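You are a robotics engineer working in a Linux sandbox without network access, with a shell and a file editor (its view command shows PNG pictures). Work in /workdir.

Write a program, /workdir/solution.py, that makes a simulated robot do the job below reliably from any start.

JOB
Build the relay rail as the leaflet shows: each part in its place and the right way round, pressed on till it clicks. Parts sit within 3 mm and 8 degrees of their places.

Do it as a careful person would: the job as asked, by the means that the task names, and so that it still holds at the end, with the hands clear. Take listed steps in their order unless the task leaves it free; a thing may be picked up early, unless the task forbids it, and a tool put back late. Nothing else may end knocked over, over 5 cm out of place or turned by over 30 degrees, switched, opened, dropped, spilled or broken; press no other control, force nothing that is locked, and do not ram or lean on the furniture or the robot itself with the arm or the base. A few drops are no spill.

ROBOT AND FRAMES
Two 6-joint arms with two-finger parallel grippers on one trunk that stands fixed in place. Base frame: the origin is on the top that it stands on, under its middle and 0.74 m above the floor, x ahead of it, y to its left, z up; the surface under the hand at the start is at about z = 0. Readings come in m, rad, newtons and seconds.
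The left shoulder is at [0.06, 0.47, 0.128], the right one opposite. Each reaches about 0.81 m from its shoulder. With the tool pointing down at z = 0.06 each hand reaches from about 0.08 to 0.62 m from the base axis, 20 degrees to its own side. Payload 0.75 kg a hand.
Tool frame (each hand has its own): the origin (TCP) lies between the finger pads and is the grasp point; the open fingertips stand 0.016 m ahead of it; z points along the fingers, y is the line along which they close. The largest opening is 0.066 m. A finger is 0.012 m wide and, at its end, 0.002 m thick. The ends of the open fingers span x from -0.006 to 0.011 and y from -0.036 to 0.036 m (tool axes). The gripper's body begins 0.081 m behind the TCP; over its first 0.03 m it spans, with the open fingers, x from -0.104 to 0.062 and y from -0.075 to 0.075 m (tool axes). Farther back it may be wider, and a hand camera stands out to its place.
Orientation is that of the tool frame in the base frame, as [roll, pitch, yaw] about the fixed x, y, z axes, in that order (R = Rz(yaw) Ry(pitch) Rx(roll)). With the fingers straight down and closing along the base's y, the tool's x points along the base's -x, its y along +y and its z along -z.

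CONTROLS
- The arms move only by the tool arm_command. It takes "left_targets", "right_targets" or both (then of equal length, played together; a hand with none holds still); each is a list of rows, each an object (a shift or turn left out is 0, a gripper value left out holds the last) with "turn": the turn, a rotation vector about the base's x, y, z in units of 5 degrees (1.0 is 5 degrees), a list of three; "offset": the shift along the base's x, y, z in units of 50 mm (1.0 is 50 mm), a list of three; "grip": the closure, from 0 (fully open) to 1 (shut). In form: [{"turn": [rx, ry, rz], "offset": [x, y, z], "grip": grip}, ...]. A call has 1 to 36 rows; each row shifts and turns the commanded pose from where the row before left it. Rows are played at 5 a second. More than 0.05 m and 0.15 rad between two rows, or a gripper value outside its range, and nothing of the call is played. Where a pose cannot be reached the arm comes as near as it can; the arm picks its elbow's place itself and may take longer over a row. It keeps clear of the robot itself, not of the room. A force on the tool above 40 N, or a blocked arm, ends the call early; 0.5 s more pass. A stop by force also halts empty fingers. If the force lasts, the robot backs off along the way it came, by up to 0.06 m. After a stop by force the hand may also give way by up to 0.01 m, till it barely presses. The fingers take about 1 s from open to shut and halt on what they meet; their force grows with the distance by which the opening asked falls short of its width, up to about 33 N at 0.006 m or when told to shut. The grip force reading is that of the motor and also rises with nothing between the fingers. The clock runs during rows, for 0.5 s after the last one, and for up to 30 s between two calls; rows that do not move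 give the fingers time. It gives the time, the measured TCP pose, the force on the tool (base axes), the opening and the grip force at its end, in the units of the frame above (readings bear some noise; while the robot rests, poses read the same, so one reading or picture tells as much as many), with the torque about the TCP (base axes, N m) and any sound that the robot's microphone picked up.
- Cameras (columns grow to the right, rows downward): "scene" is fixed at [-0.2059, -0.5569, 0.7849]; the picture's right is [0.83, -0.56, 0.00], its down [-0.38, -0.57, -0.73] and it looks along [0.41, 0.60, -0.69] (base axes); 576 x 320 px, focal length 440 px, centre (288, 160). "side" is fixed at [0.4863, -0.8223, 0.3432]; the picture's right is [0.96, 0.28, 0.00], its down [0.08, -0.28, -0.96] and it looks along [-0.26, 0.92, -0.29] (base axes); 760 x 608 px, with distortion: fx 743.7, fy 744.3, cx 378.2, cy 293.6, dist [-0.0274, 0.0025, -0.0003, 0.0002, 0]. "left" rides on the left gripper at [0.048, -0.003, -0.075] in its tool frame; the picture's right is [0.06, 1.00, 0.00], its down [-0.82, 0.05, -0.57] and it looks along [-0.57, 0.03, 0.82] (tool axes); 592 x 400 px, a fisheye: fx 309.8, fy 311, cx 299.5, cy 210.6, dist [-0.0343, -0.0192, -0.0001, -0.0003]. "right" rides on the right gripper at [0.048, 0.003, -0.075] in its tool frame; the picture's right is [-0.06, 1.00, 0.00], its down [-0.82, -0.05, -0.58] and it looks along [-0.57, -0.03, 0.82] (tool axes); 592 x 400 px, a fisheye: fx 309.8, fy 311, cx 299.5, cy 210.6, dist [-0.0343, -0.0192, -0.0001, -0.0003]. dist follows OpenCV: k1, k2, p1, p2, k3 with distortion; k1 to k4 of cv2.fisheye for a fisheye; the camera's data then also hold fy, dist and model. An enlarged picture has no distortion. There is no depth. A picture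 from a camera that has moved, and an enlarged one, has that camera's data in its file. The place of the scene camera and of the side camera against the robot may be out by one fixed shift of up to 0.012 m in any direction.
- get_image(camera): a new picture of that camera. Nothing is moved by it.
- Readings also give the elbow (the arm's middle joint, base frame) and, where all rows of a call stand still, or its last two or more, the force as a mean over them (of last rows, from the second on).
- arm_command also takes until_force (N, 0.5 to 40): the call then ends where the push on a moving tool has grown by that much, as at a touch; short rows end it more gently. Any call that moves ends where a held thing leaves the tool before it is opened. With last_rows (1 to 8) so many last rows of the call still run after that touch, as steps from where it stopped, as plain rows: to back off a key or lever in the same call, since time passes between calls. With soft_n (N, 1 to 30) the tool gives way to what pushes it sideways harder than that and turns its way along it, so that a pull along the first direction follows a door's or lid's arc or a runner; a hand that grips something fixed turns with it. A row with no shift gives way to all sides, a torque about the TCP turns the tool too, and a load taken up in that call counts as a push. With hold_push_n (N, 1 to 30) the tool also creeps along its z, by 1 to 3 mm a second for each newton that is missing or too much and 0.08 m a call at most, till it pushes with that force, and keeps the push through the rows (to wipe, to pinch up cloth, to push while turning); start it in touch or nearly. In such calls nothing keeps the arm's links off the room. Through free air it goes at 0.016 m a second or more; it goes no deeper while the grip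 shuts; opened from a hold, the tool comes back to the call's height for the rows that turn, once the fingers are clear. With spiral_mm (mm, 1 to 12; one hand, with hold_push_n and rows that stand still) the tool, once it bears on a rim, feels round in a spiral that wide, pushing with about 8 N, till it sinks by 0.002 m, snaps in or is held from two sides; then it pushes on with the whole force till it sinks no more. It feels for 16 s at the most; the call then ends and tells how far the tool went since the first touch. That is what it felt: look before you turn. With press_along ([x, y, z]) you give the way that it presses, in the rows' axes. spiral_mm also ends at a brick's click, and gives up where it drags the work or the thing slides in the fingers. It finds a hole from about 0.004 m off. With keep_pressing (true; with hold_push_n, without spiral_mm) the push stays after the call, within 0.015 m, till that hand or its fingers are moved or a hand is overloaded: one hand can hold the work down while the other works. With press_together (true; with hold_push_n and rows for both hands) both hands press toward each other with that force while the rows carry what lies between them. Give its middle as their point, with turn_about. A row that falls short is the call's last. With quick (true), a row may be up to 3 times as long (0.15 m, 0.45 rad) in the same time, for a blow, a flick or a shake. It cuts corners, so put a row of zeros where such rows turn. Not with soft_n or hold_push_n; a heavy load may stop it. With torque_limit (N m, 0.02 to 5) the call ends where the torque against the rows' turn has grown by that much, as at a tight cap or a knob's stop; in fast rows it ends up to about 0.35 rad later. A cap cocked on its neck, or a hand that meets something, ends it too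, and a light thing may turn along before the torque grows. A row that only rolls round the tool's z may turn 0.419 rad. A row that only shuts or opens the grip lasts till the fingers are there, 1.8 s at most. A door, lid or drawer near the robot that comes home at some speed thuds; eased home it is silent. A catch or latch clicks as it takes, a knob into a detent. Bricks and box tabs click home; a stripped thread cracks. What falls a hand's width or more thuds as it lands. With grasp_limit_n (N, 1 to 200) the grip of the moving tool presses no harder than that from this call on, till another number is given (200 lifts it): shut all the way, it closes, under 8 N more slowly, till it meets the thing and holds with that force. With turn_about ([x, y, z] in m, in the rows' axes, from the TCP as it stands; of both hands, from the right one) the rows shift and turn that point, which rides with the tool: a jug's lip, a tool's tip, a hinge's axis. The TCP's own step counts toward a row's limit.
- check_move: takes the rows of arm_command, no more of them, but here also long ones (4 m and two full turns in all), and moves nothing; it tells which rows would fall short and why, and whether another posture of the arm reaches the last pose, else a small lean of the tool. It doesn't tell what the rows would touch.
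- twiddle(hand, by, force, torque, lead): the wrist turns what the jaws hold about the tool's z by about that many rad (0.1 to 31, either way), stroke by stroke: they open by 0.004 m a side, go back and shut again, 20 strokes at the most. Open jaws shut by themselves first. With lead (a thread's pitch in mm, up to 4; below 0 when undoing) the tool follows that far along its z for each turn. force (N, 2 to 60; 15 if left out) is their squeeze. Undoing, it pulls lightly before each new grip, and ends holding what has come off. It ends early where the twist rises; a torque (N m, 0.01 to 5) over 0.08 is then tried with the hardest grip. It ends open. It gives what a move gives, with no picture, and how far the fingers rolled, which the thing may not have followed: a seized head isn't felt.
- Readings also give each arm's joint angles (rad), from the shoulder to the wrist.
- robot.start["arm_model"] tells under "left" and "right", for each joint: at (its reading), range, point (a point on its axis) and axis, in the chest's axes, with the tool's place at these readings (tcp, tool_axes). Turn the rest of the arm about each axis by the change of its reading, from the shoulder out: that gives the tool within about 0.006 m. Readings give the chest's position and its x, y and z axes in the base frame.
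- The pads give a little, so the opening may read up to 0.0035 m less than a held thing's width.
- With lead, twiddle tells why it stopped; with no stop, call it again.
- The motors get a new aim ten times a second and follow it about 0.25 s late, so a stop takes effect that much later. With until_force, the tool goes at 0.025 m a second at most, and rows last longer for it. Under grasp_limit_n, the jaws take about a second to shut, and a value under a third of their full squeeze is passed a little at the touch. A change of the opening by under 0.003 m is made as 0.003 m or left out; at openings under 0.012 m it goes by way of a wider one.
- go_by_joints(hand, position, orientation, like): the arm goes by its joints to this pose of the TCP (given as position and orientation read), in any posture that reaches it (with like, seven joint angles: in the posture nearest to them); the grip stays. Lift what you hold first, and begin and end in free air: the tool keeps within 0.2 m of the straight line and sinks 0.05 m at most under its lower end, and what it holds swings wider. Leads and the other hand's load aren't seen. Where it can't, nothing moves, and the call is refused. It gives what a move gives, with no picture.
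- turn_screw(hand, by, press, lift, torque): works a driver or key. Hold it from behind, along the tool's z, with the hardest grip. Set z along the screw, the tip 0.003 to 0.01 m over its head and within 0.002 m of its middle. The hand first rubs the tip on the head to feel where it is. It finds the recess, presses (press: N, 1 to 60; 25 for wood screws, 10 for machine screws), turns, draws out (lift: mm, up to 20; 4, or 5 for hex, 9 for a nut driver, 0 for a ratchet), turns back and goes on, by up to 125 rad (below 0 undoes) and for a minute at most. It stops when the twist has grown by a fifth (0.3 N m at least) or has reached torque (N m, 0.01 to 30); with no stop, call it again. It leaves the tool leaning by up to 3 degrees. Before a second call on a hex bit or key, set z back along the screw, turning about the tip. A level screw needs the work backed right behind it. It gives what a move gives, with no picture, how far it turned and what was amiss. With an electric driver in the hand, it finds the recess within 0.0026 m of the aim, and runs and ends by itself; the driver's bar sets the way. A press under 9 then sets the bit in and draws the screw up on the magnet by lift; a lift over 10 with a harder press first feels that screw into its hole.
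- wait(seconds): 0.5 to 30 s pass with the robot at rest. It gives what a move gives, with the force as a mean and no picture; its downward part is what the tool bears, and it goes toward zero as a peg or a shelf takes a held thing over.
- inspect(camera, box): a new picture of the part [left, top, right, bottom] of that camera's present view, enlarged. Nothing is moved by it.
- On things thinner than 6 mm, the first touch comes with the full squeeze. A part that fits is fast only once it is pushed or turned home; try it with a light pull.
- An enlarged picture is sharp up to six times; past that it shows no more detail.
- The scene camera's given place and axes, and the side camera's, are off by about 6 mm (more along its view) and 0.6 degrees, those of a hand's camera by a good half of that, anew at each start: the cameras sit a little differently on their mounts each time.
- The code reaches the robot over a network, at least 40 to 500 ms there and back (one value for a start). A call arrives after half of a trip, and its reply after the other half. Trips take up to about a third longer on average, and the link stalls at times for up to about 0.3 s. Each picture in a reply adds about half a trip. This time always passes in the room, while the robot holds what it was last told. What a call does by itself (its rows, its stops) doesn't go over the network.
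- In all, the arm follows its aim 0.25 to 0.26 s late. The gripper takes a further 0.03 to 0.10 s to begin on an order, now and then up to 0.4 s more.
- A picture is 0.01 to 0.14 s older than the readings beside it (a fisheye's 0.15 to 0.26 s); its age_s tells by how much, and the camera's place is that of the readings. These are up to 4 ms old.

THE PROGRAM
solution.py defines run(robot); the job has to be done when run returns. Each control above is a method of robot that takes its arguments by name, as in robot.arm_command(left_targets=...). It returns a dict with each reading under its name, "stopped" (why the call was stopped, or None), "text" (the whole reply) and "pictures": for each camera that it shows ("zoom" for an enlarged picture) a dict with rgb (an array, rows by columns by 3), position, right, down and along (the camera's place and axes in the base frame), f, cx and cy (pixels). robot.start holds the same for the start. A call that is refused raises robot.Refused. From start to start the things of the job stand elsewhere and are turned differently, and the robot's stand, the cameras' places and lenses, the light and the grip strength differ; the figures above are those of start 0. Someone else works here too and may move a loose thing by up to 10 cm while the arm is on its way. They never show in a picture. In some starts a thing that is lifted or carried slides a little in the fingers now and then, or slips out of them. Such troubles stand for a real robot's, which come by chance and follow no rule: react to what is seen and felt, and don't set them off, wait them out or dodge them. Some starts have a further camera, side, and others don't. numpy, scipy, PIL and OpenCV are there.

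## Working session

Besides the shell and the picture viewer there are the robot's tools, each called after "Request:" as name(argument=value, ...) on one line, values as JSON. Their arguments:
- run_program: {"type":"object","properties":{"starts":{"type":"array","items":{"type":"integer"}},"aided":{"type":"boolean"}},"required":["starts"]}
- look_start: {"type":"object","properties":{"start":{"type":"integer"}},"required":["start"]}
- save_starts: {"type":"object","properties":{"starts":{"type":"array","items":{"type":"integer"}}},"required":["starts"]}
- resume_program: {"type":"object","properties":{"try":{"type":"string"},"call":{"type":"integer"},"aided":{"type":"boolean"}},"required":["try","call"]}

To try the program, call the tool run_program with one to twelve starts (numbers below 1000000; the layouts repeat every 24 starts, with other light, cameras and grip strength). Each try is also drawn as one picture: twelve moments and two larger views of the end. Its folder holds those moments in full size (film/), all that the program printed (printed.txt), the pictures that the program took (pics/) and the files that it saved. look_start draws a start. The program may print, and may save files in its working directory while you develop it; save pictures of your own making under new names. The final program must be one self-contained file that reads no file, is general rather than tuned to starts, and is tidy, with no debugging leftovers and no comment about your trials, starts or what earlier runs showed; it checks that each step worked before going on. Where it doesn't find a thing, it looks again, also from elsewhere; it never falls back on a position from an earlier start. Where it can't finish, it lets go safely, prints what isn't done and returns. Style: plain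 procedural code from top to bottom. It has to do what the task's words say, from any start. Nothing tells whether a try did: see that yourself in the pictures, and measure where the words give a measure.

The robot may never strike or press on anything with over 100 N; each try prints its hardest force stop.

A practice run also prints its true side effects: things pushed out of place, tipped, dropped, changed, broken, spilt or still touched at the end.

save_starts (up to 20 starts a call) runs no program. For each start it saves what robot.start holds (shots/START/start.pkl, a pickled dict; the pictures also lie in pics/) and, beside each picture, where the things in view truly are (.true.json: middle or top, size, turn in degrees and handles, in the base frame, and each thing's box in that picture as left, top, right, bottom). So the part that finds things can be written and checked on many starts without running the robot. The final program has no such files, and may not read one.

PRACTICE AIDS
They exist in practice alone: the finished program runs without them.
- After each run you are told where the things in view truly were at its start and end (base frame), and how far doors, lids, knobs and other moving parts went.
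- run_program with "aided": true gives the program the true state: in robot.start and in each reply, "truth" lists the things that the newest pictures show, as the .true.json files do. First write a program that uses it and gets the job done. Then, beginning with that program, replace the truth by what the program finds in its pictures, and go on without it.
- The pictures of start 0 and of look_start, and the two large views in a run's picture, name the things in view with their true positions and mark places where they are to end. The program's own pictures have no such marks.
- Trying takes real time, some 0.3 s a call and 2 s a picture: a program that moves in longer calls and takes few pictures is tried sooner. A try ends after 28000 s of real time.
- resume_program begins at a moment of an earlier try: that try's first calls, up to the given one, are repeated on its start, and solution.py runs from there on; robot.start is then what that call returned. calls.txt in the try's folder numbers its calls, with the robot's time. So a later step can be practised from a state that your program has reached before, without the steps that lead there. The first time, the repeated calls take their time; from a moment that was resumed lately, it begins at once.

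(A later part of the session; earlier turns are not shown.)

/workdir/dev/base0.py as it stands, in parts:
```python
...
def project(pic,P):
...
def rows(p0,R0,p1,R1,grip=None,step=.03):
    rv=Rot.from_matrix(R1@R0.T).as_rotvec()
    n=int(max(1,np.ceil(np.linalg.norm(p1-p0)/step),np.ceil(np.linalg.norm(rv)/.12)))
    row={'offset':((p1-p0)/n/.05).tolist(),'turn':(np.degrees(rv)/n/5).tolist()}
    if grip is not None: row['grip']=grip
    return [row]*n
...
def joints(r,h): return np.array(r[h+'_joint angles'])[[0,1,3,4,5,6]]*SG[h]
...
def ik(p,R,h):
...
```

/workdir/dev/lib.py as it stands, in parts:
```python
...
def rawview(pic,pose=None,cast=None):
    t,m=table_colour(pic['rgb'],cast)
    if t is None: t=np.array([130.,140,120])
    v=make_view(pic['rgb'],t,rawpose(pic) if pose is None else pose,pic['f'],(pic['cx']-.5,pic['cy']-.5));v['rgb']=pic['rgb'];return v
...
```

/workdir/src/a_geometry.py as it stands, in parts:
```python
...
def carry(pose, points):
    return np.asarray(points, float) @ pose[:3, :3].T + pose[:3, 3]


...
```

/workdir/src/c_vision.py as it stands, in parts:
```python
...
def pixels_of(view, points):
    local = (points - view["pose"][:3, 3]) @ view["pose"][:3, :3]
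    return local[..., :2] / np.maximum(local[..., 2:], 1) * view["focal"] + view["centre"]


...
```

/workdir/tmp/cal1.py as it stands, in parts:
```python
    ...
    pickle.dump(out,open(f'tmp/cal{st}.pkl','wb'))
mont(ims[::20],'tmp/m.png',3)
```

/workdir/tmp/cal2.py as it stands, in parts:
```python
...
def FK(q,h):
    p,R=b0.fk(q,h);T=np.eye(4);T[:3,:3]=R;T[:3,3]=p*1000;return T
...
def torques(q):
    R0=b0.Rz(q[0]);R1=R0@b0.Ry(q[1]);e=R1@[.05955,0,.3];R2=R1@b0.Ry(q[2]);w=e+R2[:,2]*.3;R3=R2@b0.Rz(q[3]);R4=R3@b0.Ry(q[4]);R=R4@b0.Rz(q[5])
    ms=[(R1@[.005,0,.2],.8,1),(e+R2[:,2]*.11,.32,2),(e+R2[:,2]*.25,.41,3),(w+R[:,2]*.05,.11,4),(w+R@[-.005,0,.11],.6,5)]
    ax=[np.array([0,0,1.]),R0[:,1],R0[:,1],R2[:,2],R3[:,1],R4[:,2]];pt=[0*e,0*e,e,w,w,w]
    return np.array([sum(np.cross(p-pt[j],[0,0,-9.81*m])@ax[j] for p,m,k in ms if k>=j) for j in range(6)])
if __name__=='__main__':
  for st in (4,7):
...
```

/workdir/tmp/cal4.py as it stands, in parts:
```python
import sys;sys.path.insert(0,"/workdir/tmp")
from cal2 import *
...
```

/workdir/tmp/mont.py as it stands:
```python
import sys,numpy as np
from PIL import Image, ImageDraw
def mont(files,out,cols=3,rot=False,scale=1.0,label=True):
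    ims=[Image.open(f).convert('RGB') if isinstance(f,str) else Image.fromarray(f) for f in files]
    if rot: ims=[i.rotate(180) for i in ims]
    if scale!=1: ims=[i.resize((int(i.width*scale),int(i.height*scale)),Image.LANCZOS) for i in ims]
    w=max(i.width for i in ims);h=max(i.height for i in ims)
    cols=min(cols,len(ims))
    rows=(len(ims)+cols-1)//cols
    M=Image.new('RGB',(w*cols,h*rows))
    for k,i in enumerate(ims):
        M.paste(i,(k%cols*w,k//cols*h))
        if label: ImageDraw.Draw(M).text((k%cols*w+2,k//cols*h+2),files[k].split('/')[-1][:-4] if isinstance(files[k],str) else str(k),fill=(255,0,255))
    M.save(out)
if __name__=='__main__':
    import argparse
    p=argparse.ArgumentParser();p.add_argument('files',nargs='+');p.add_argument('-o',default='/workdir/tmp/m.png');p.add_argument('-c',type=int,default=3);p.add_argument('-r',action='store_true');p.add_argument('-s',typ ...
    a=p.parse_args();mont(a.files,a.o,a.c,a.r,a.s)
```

Request:
run_program(starts=[7], aided=true)

```text
start 7: the program ran to its end; ended at 42 s after 77 calls; force stops 0; side effects: none; picture: runs/009_start7/film.png
truly, at the start (base frame, m): end stop middle [0.192, 0.344, 0.021], turned -59.0 degrees; earth terminal middle [0.102, -0.017, 0.008], turned -173.0 degrees; neutral terminal middle [0.296, 0.24, 0.008], turned 130.0 degrees; line terminal middle [0.21, 0.251, 0.008], turned -108.0 degrees; line terminal middle [0.052, 0.108, 0.008], turned -23.0 degrees; fuse terminal middle [0.396, 0.275, 0.009], turned 72.0 degrees; rail power supply middle [0.254, -0.237, 0.018], turned -82.0 degrees; rail socket middle [0.217, -0.352, 0.016], turned 21.0 degrees; rail socket middle [0.415, -0.332, 0.016], turned -37.0 degrees; rail socket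 middle [0.078, -0.123, 0.01], turned 78.0 degrees; end stop middle [0.364, 0.356, 0.021], turned -90.0 degrees; terminal bridge middle [0.126, 0.103, 0.005], turned 69.0 degrees; fuse carrier middle [0.31, -0.001, 0.008], turned -85.0 degrees; lamp module middle [0.316, -0.322, 0.005], turned 61.0 degrees; lamp module middle [0.277, 0.349, 0.005], turned 69.0 degrees; lamp module middle [0.121, 0.163, 0.005], turned 42.0 degrees
truly, at the end (base frame, m): end stop middle [0.192, 0.344, 0.021], turned -59.0 degrees; earth terminal middle [0.102, -0.017, 0.008], turned -173.0 degrees; neutral terminal middle [0.296, 0.24, 0.008], turned 130.0 degrees; line terminal middle [0.21, 0.251, 0.008], turned -108.0 degrees; line terminal middle [0.052, 0.108, 0.008], turned -23.0 degrees; fuse terminal middle [0.396, 0.275, 0.009], turned 72.0 degrees; rail power supply middle [0.254, -0.237, 0.018], turned -82.0 degrees; rail socket middle [0.217, -0.352, 0.016], turned 21.0 degrees; rail socket middle [0.415, -0.332, 0.016], turned -37.0 degrees; rail socket middle [0.078, -0.123, 0.01], turned 78.0 degrees; end stop middle [0.364, 0.356, 0.021], turned -90.0 degrees; terminal bridge middle [0.126, 0.103, 0.005], turned 69.0 degrees; fuse carrier middle [0.31, -0.001, 0.008], turned -85.0 degrees; lamp module middle [0.316, -0.322, 0.005], turned 61.0 degrees; lamp module middle [0.277, 0.349, 0.005], turned 69.0 degrees; lamp module middle [0.121, 0.163, 0.005], turned 42.0 degrees
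1 0.0 22.8; 0.9 0.0061 0.1; 0.8 0.0129 0.1; 0.7 0.0201 0.1; 0.6 0.0258 0.0; 0.5 0.033 0.1; 0.4 0.0401 0.1; 0.3 0.0459 0.0; 0.2 0.053 0.0; 0.1 0.0592 0.0; 0 0.066 0.0;
```

```bash
cd /workdir; cat > tmp/grip.py <<'E'
import sys;sys.path.insert(0,"/workdir/tmp")
from cal2 import *
shots,own=pickle.load(open(sorted(glob.glob('runs/*_start7/grip.pkl'))[-1],'rb'))
off=np.radians([-1.22,-.54,.57,3.69,-1.24,-3.02])
def rect(s,k,ax,lo,hi,w,S,grid):
    T=FK(b0.joints(s[1],'right')+off,'right');v=rawview(s[k])
    a,b=np.meshgrid(np.arange(-w*S,w*S)/S,np.arange(lo*S,hi*S)/S);P=np.zeros((*a.shape,3));P[...,ax]=a;P[...,2]=b
    uv=pixels_of(v,carry(T,P.reshape(-1,3))).reshape(*a.shape,2).astype(np.float32)
    im=cv2.remap(s[k]['rgb'],uv,None,cv2.INTER_CUBIC);im=(255*(im/255)**.5).astype(np.uint8);o=im.copy()
    for x in range(-w//grid*grid,w,grid): cv2.line(o,((x+w)*S,0),((x+w)*S,9999),(0,255,255) if x else (255,0,0),1);cv2.putText(im,str(x),((x+w)*S,10),0,.35,(255,0,255))
    for y in range(lo//grid*grid,hi,grid): cv2.line(o,(0,(y-lo)*S),(9999,(y-lo)*S),(0,255,255) if y else (255,0,0),1);cv2.putText(im,str(y),(0,(y-lo)*S),0,.35,(255,0,255))
    return cv2.addWeighted(im,.75,o,.25,0)
if __name__=='__main__':
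  mont([rect(shots[2],2,0,-95,25,50,5,10),rect(shots[3],2,1,-95,25,60,5,10),rect(shots[5],2,1,-95,25,60,5,10),rect(shots[2],3,0,-270,30,140,2,20),rect(shots[3],3,1,-270,30,140,2,20),(255*(own[6][2][1]['rgb']/255)**.5).astype(np.uint8)],'tmp/m.png',3)
E
python3 tmp/grip.py
```

```text
(no output)
```

View /workdir/tmp/m.png

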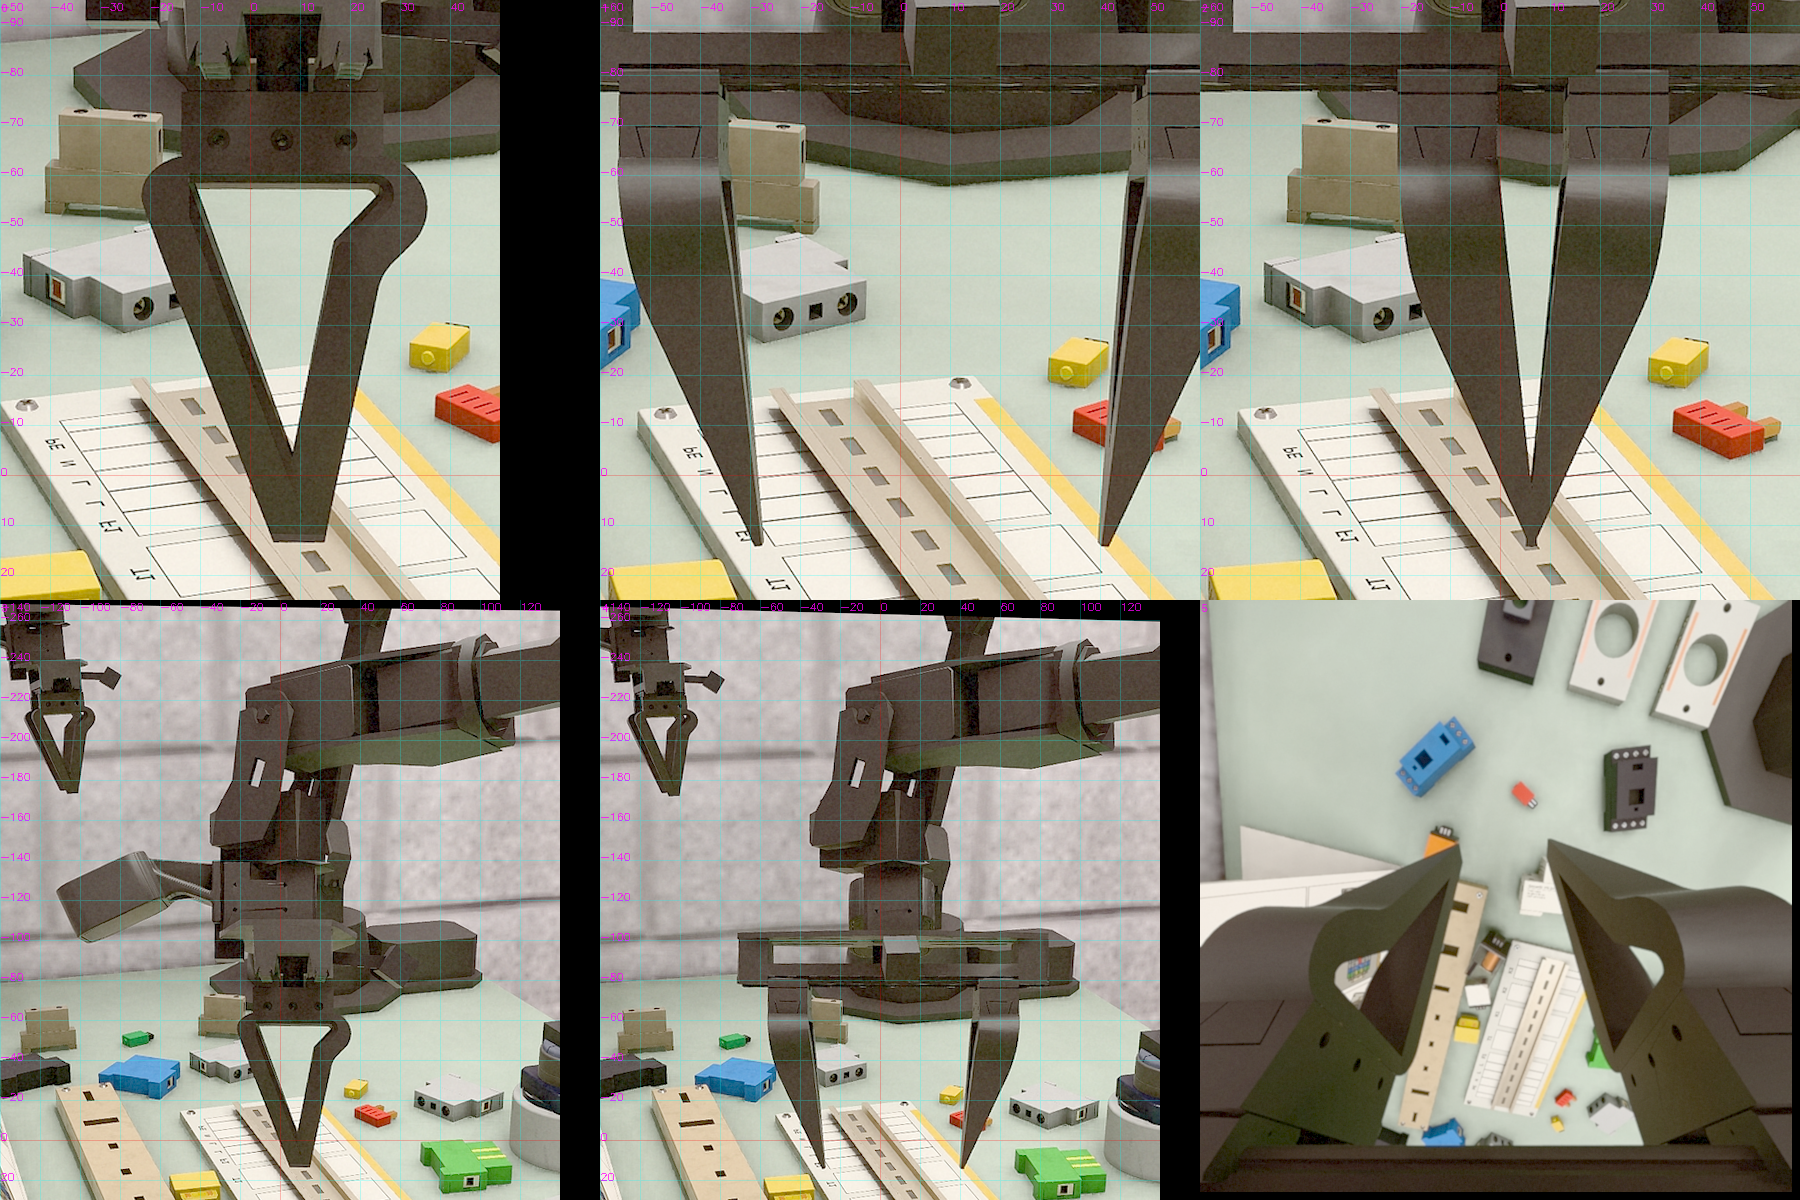

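```bash
cd /workdir
cat > tmp/room.py <<'E'
import sys;sys.path.insert(0,"/workdir/dev")
from lib import *
import base0 as b0
ims=[];allp=[]
for st in range(24):
    s=pickle.load(open(f'shots/{st}/start.pkl','rb'));p=s['pictures']['scene']
    Y,X=np.meshgrid(.8-np.arange(320)*.005,.9-np.arange(230)*.005)
    uv=b0.project(p,np.stack([X,Y,X*0],-1).reshape(-1,3)).reshape(*X.shape,2).astype(np.float32)
    im=cv2.remap(p['rgb'],uv,None,cv2.INTER_LINEAR)
    for y in (.6,0,-.4): cv2.line(im,(int((.8-y)/.005),0),(int((.8-y)/.005),999),(255,0,255))
    for x in (0,.5): cv2.line(im,(0,int((.9-x)/.005)),(999,int((.9-x)/.005)),(255,0,255))
    ims.append(im)
    th={}
    for f in glob.glob(f'shots/{st}/pics/*.true.json'):
        for t in json.load(open(f))['things']: th[(t['name'],tuple(t['centre']))]=t
    allp+=[(st,t) for t in th.values()]
mont(ims,'tmp/m.png',6)
pickle.dump(allp,open('tmp/truth.pkl','wb'))
for key in sorted(set((t['name'],t['size'][0]) for s,t in allp)):
    L=[(s,t) for s,t in allp if (t['name'],t['size'][0])==key];c=np.array([t['centre'] for s,t in L])*1000
    from collections import Counter
    com=Counter((t['tilt'],tuple(t['foot_top_z'])) for s,t in L).most_common(1)[0]
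    print(key,c.min(0)[:2],c.max(0)[:2],com,[(s,t['tilt'],*[round(1000*v) for v in t['foot_top_z']]) for s,t in L if (t['tilt'],tuple(t['foot_top_z']))!=com[0] and not(t['tilt']==90 and t['foot_top_z']==[.008,.018])])
E
python3 tmp/room.py
```

```text
('earth terminal', 0.016) [ 82. -17.] [520. 551.] ((90, (0.0, 0.016)), 23) [(15, 0, 0, 56)]
('end stop', 0.01) [ 81. 165.] [437. 483.] ((0, (0.0, 0.042)), 48) []
('fuse carrier', 0.016) [ 178. -138.] [479. 533.] ((90, (0.0, 0.016)), 19) [(0, 90, 8, 24), (2, 90, 8, 24), (10, 90, 8, 24), (11, 90, 8, 24), (13, 96, 0, 27)]
('fuse terminal', 0.018) [77.  2.] [466. 574.] ((90, (0.0, 0.018)), 24) []
('lamp module', 0.015) [  95. -358.] [489. 352.] ((90, (0.0, 0.01)), 49) [(0, 90, 9, 19), (3, 90, 9, 19), (11, 90, 9, 19), (13, 90, 9, 19), (13, 125, 0, 26), (15, 90, 9, 19), (19, 90, 9, 19), (19, 78, -2, 19), (23, 90, 9, 19)]
('line terminal', 0.016) [ 47. -28.] [445. 500.] ((90, (0.0, 0.016)), 46) [(5, 0, 0, 56), (18, 0, 0, 56)]
('neutral terminal', 0.016) [58. 71.] [540. 541.] ((90, (0.0, 0.016)), 24) []
('rail power supply', 0.036) [  42. -321.] [543.  75.] ((90, (0.0, 0.036)), 24) []
('rail socket', 0.02) [  78. -354.] [535. -22.] ((90, (0.0, 0.02)), 24) []
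('rail socket', 0.028) [  41. -352.] [520. -66.] ((0, (0.0, 0.032)), 24) []
('rail socket', 0.038) [  87. -353.] [481.  73.] ((0, (0.0, 0.032)), 24) []
('terminal bridge', 0.03) [126. -58.] [547. 450.] ((90, (0.0, 0.009)), 21) [(15, 107, 0, 17), (16, 115, 0, 27), (22, 117, 0, 24)]
```

View /workdir/tmp/m.png

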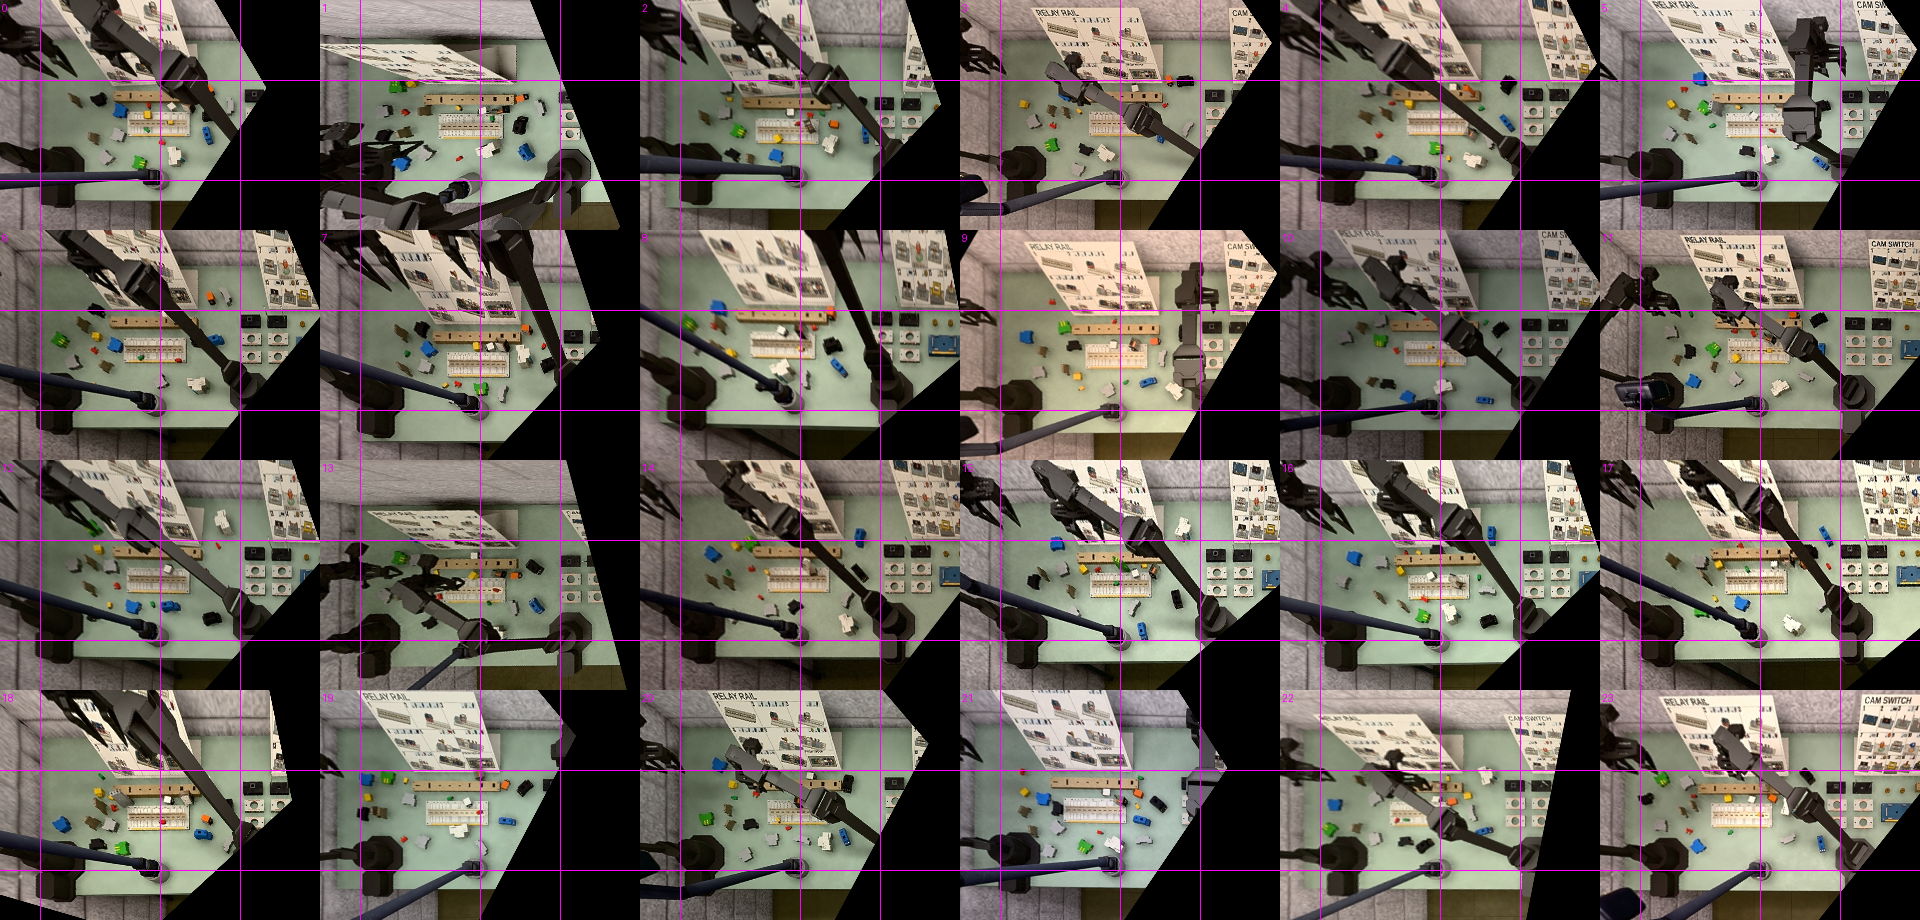

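```bash
cd /workdir
cat > tmp/ctl.py <<'E'
import sys;sys.path.insert(0,"/workdir/tmp")
from cal2 import *
for st,h in ((7,'left'),(7,'right'),(4,'right')):
    log=[l for l in pickle.load(open(f'runs/008_start{st}/cal.pkl','rb'))[2] if l[0]==h]
    X=[];E=[];prev=None
    for l in log:
        if l[1]=='cal': 
            p0,R0=prev[2];p1,R1=l[2];rv=Rot.from_matrix(R1@R0.T).as_rotvec();n=len(b0.rows(p0,R0,p1,R1));t=1-1/n
            v=b0.ik(p1,R1,h)-b0.ik(p0*(1-t)+p1*t,Rot.from_rotvec(rv*t).as_matrix()@R0,h)
        if l[1]=='wait':
            q=b0.joints(l[3],h);X.append((torques(q),v));E.append(q-b0.ik(*l[2],h))
        prev=l
    X=np.array(X);E=np.array(E)*1000
    print(st,h)
    for j in range(6):
        A=np.c_[np.ones(len(E)),X[:,0,j],np.tanh(X[:,1,j]/.003)];c=np.linalg.lstsq(A,E[:,j],rcond=None)[0]
        print('  ',j,'const,grav,fric',c,'res %.1f'%(E[:,j]-A@c).std(),'tq',X[:,0,j].min().round(2),X[:,0,j].max().round(2))
E
python3 tmp/ctl.py
```

```text
7 left
   0 const,grav,fric [ 0.1   0.   -2.57] res 5.8 tq 0.0 0.0
   1 const,grav,fric [-40.09  13.13 -11.77] res 21.3 tq 2.64 8.22
   2 const,grav,fric [-1091.62   296.9     -2.07] res 25.3 tq 3.08 3.71
   3 const,grav,fric [-2.04 30.98 -1.15] res 17.2 tq -0.34 0.35
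   4 const,grav,fric [  59.55 -155.89   -2.93] res 25.3 tq -0.14 0.34
   5 const,grav,fric [ -1.86 492.95  -7.21] res 18.2 tq -0.02 0.02
7 right
   0 const,grav,fric [ 1.37  0.   -2.61] res 6.8 tq 0.0 0.0
   1 const,grav,fric [-35.26  10.66 -11.08] res 13.7 tq 2.06 8.32
   2 const,grav,fric [-612.06  161.91    4.26] res 25.3 tq 3.25 3.79
   3 const,grav,fric [ 3.72 64.81 -2.18] res 16.5 tq -0.38 0.13
   4 const,grav,fric [ 47.97 -72.5    1.89] res 25.2 tq -0.07 0.38
   5 const,grav,fric [  4.74 -15.38  -6.03] res 20.6 tq -0.02 0.02
4 right
   0 const,grav,fric [ 8.66  0.   -0.66] res 8.3 tq 0.0 0.0
   1 const,grav,fric [-17.78   4.55  -7.58] res 13.7 tq 1.63 7.71
   2 const,grav,fric [-113.61   29.34    1.33] res 22.5 tq 3.19 3.81
   3 const,grav,fric [-0.34 36.49  4.56] res 21.5 tq -0.36 0.21
   4 const,grav,fric [ 29.19 -41.06  -0.77] res 21.3 tq -0.09 0.38
   5 const,grav,fric [ 19.89 558.25   6.58] res 19.6 tq -0.01 0.01
```

```bash
cd /workdir && ls -R src dev tmp | head -80 && wc -l src/*.py dev/*.py
```

```text
dev:
base0.py
lib.py

src:
a_geometry.py
b_shapes.py
c_vision.py

tmp:
cal1.py
cal2.py
cal3.py
cal4.pkl
cal4.py
cal7.pkl
ctl.py
grip.py
m.png
mont.py
rect.py
room.py
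scenes.png
truth.pkl
  113 src/a_geometry.py
  129 src/b_shapes.py
  156 src/c_vision.py
   49 dev/base0.py
   21 dev/lib.py
  468 total
```

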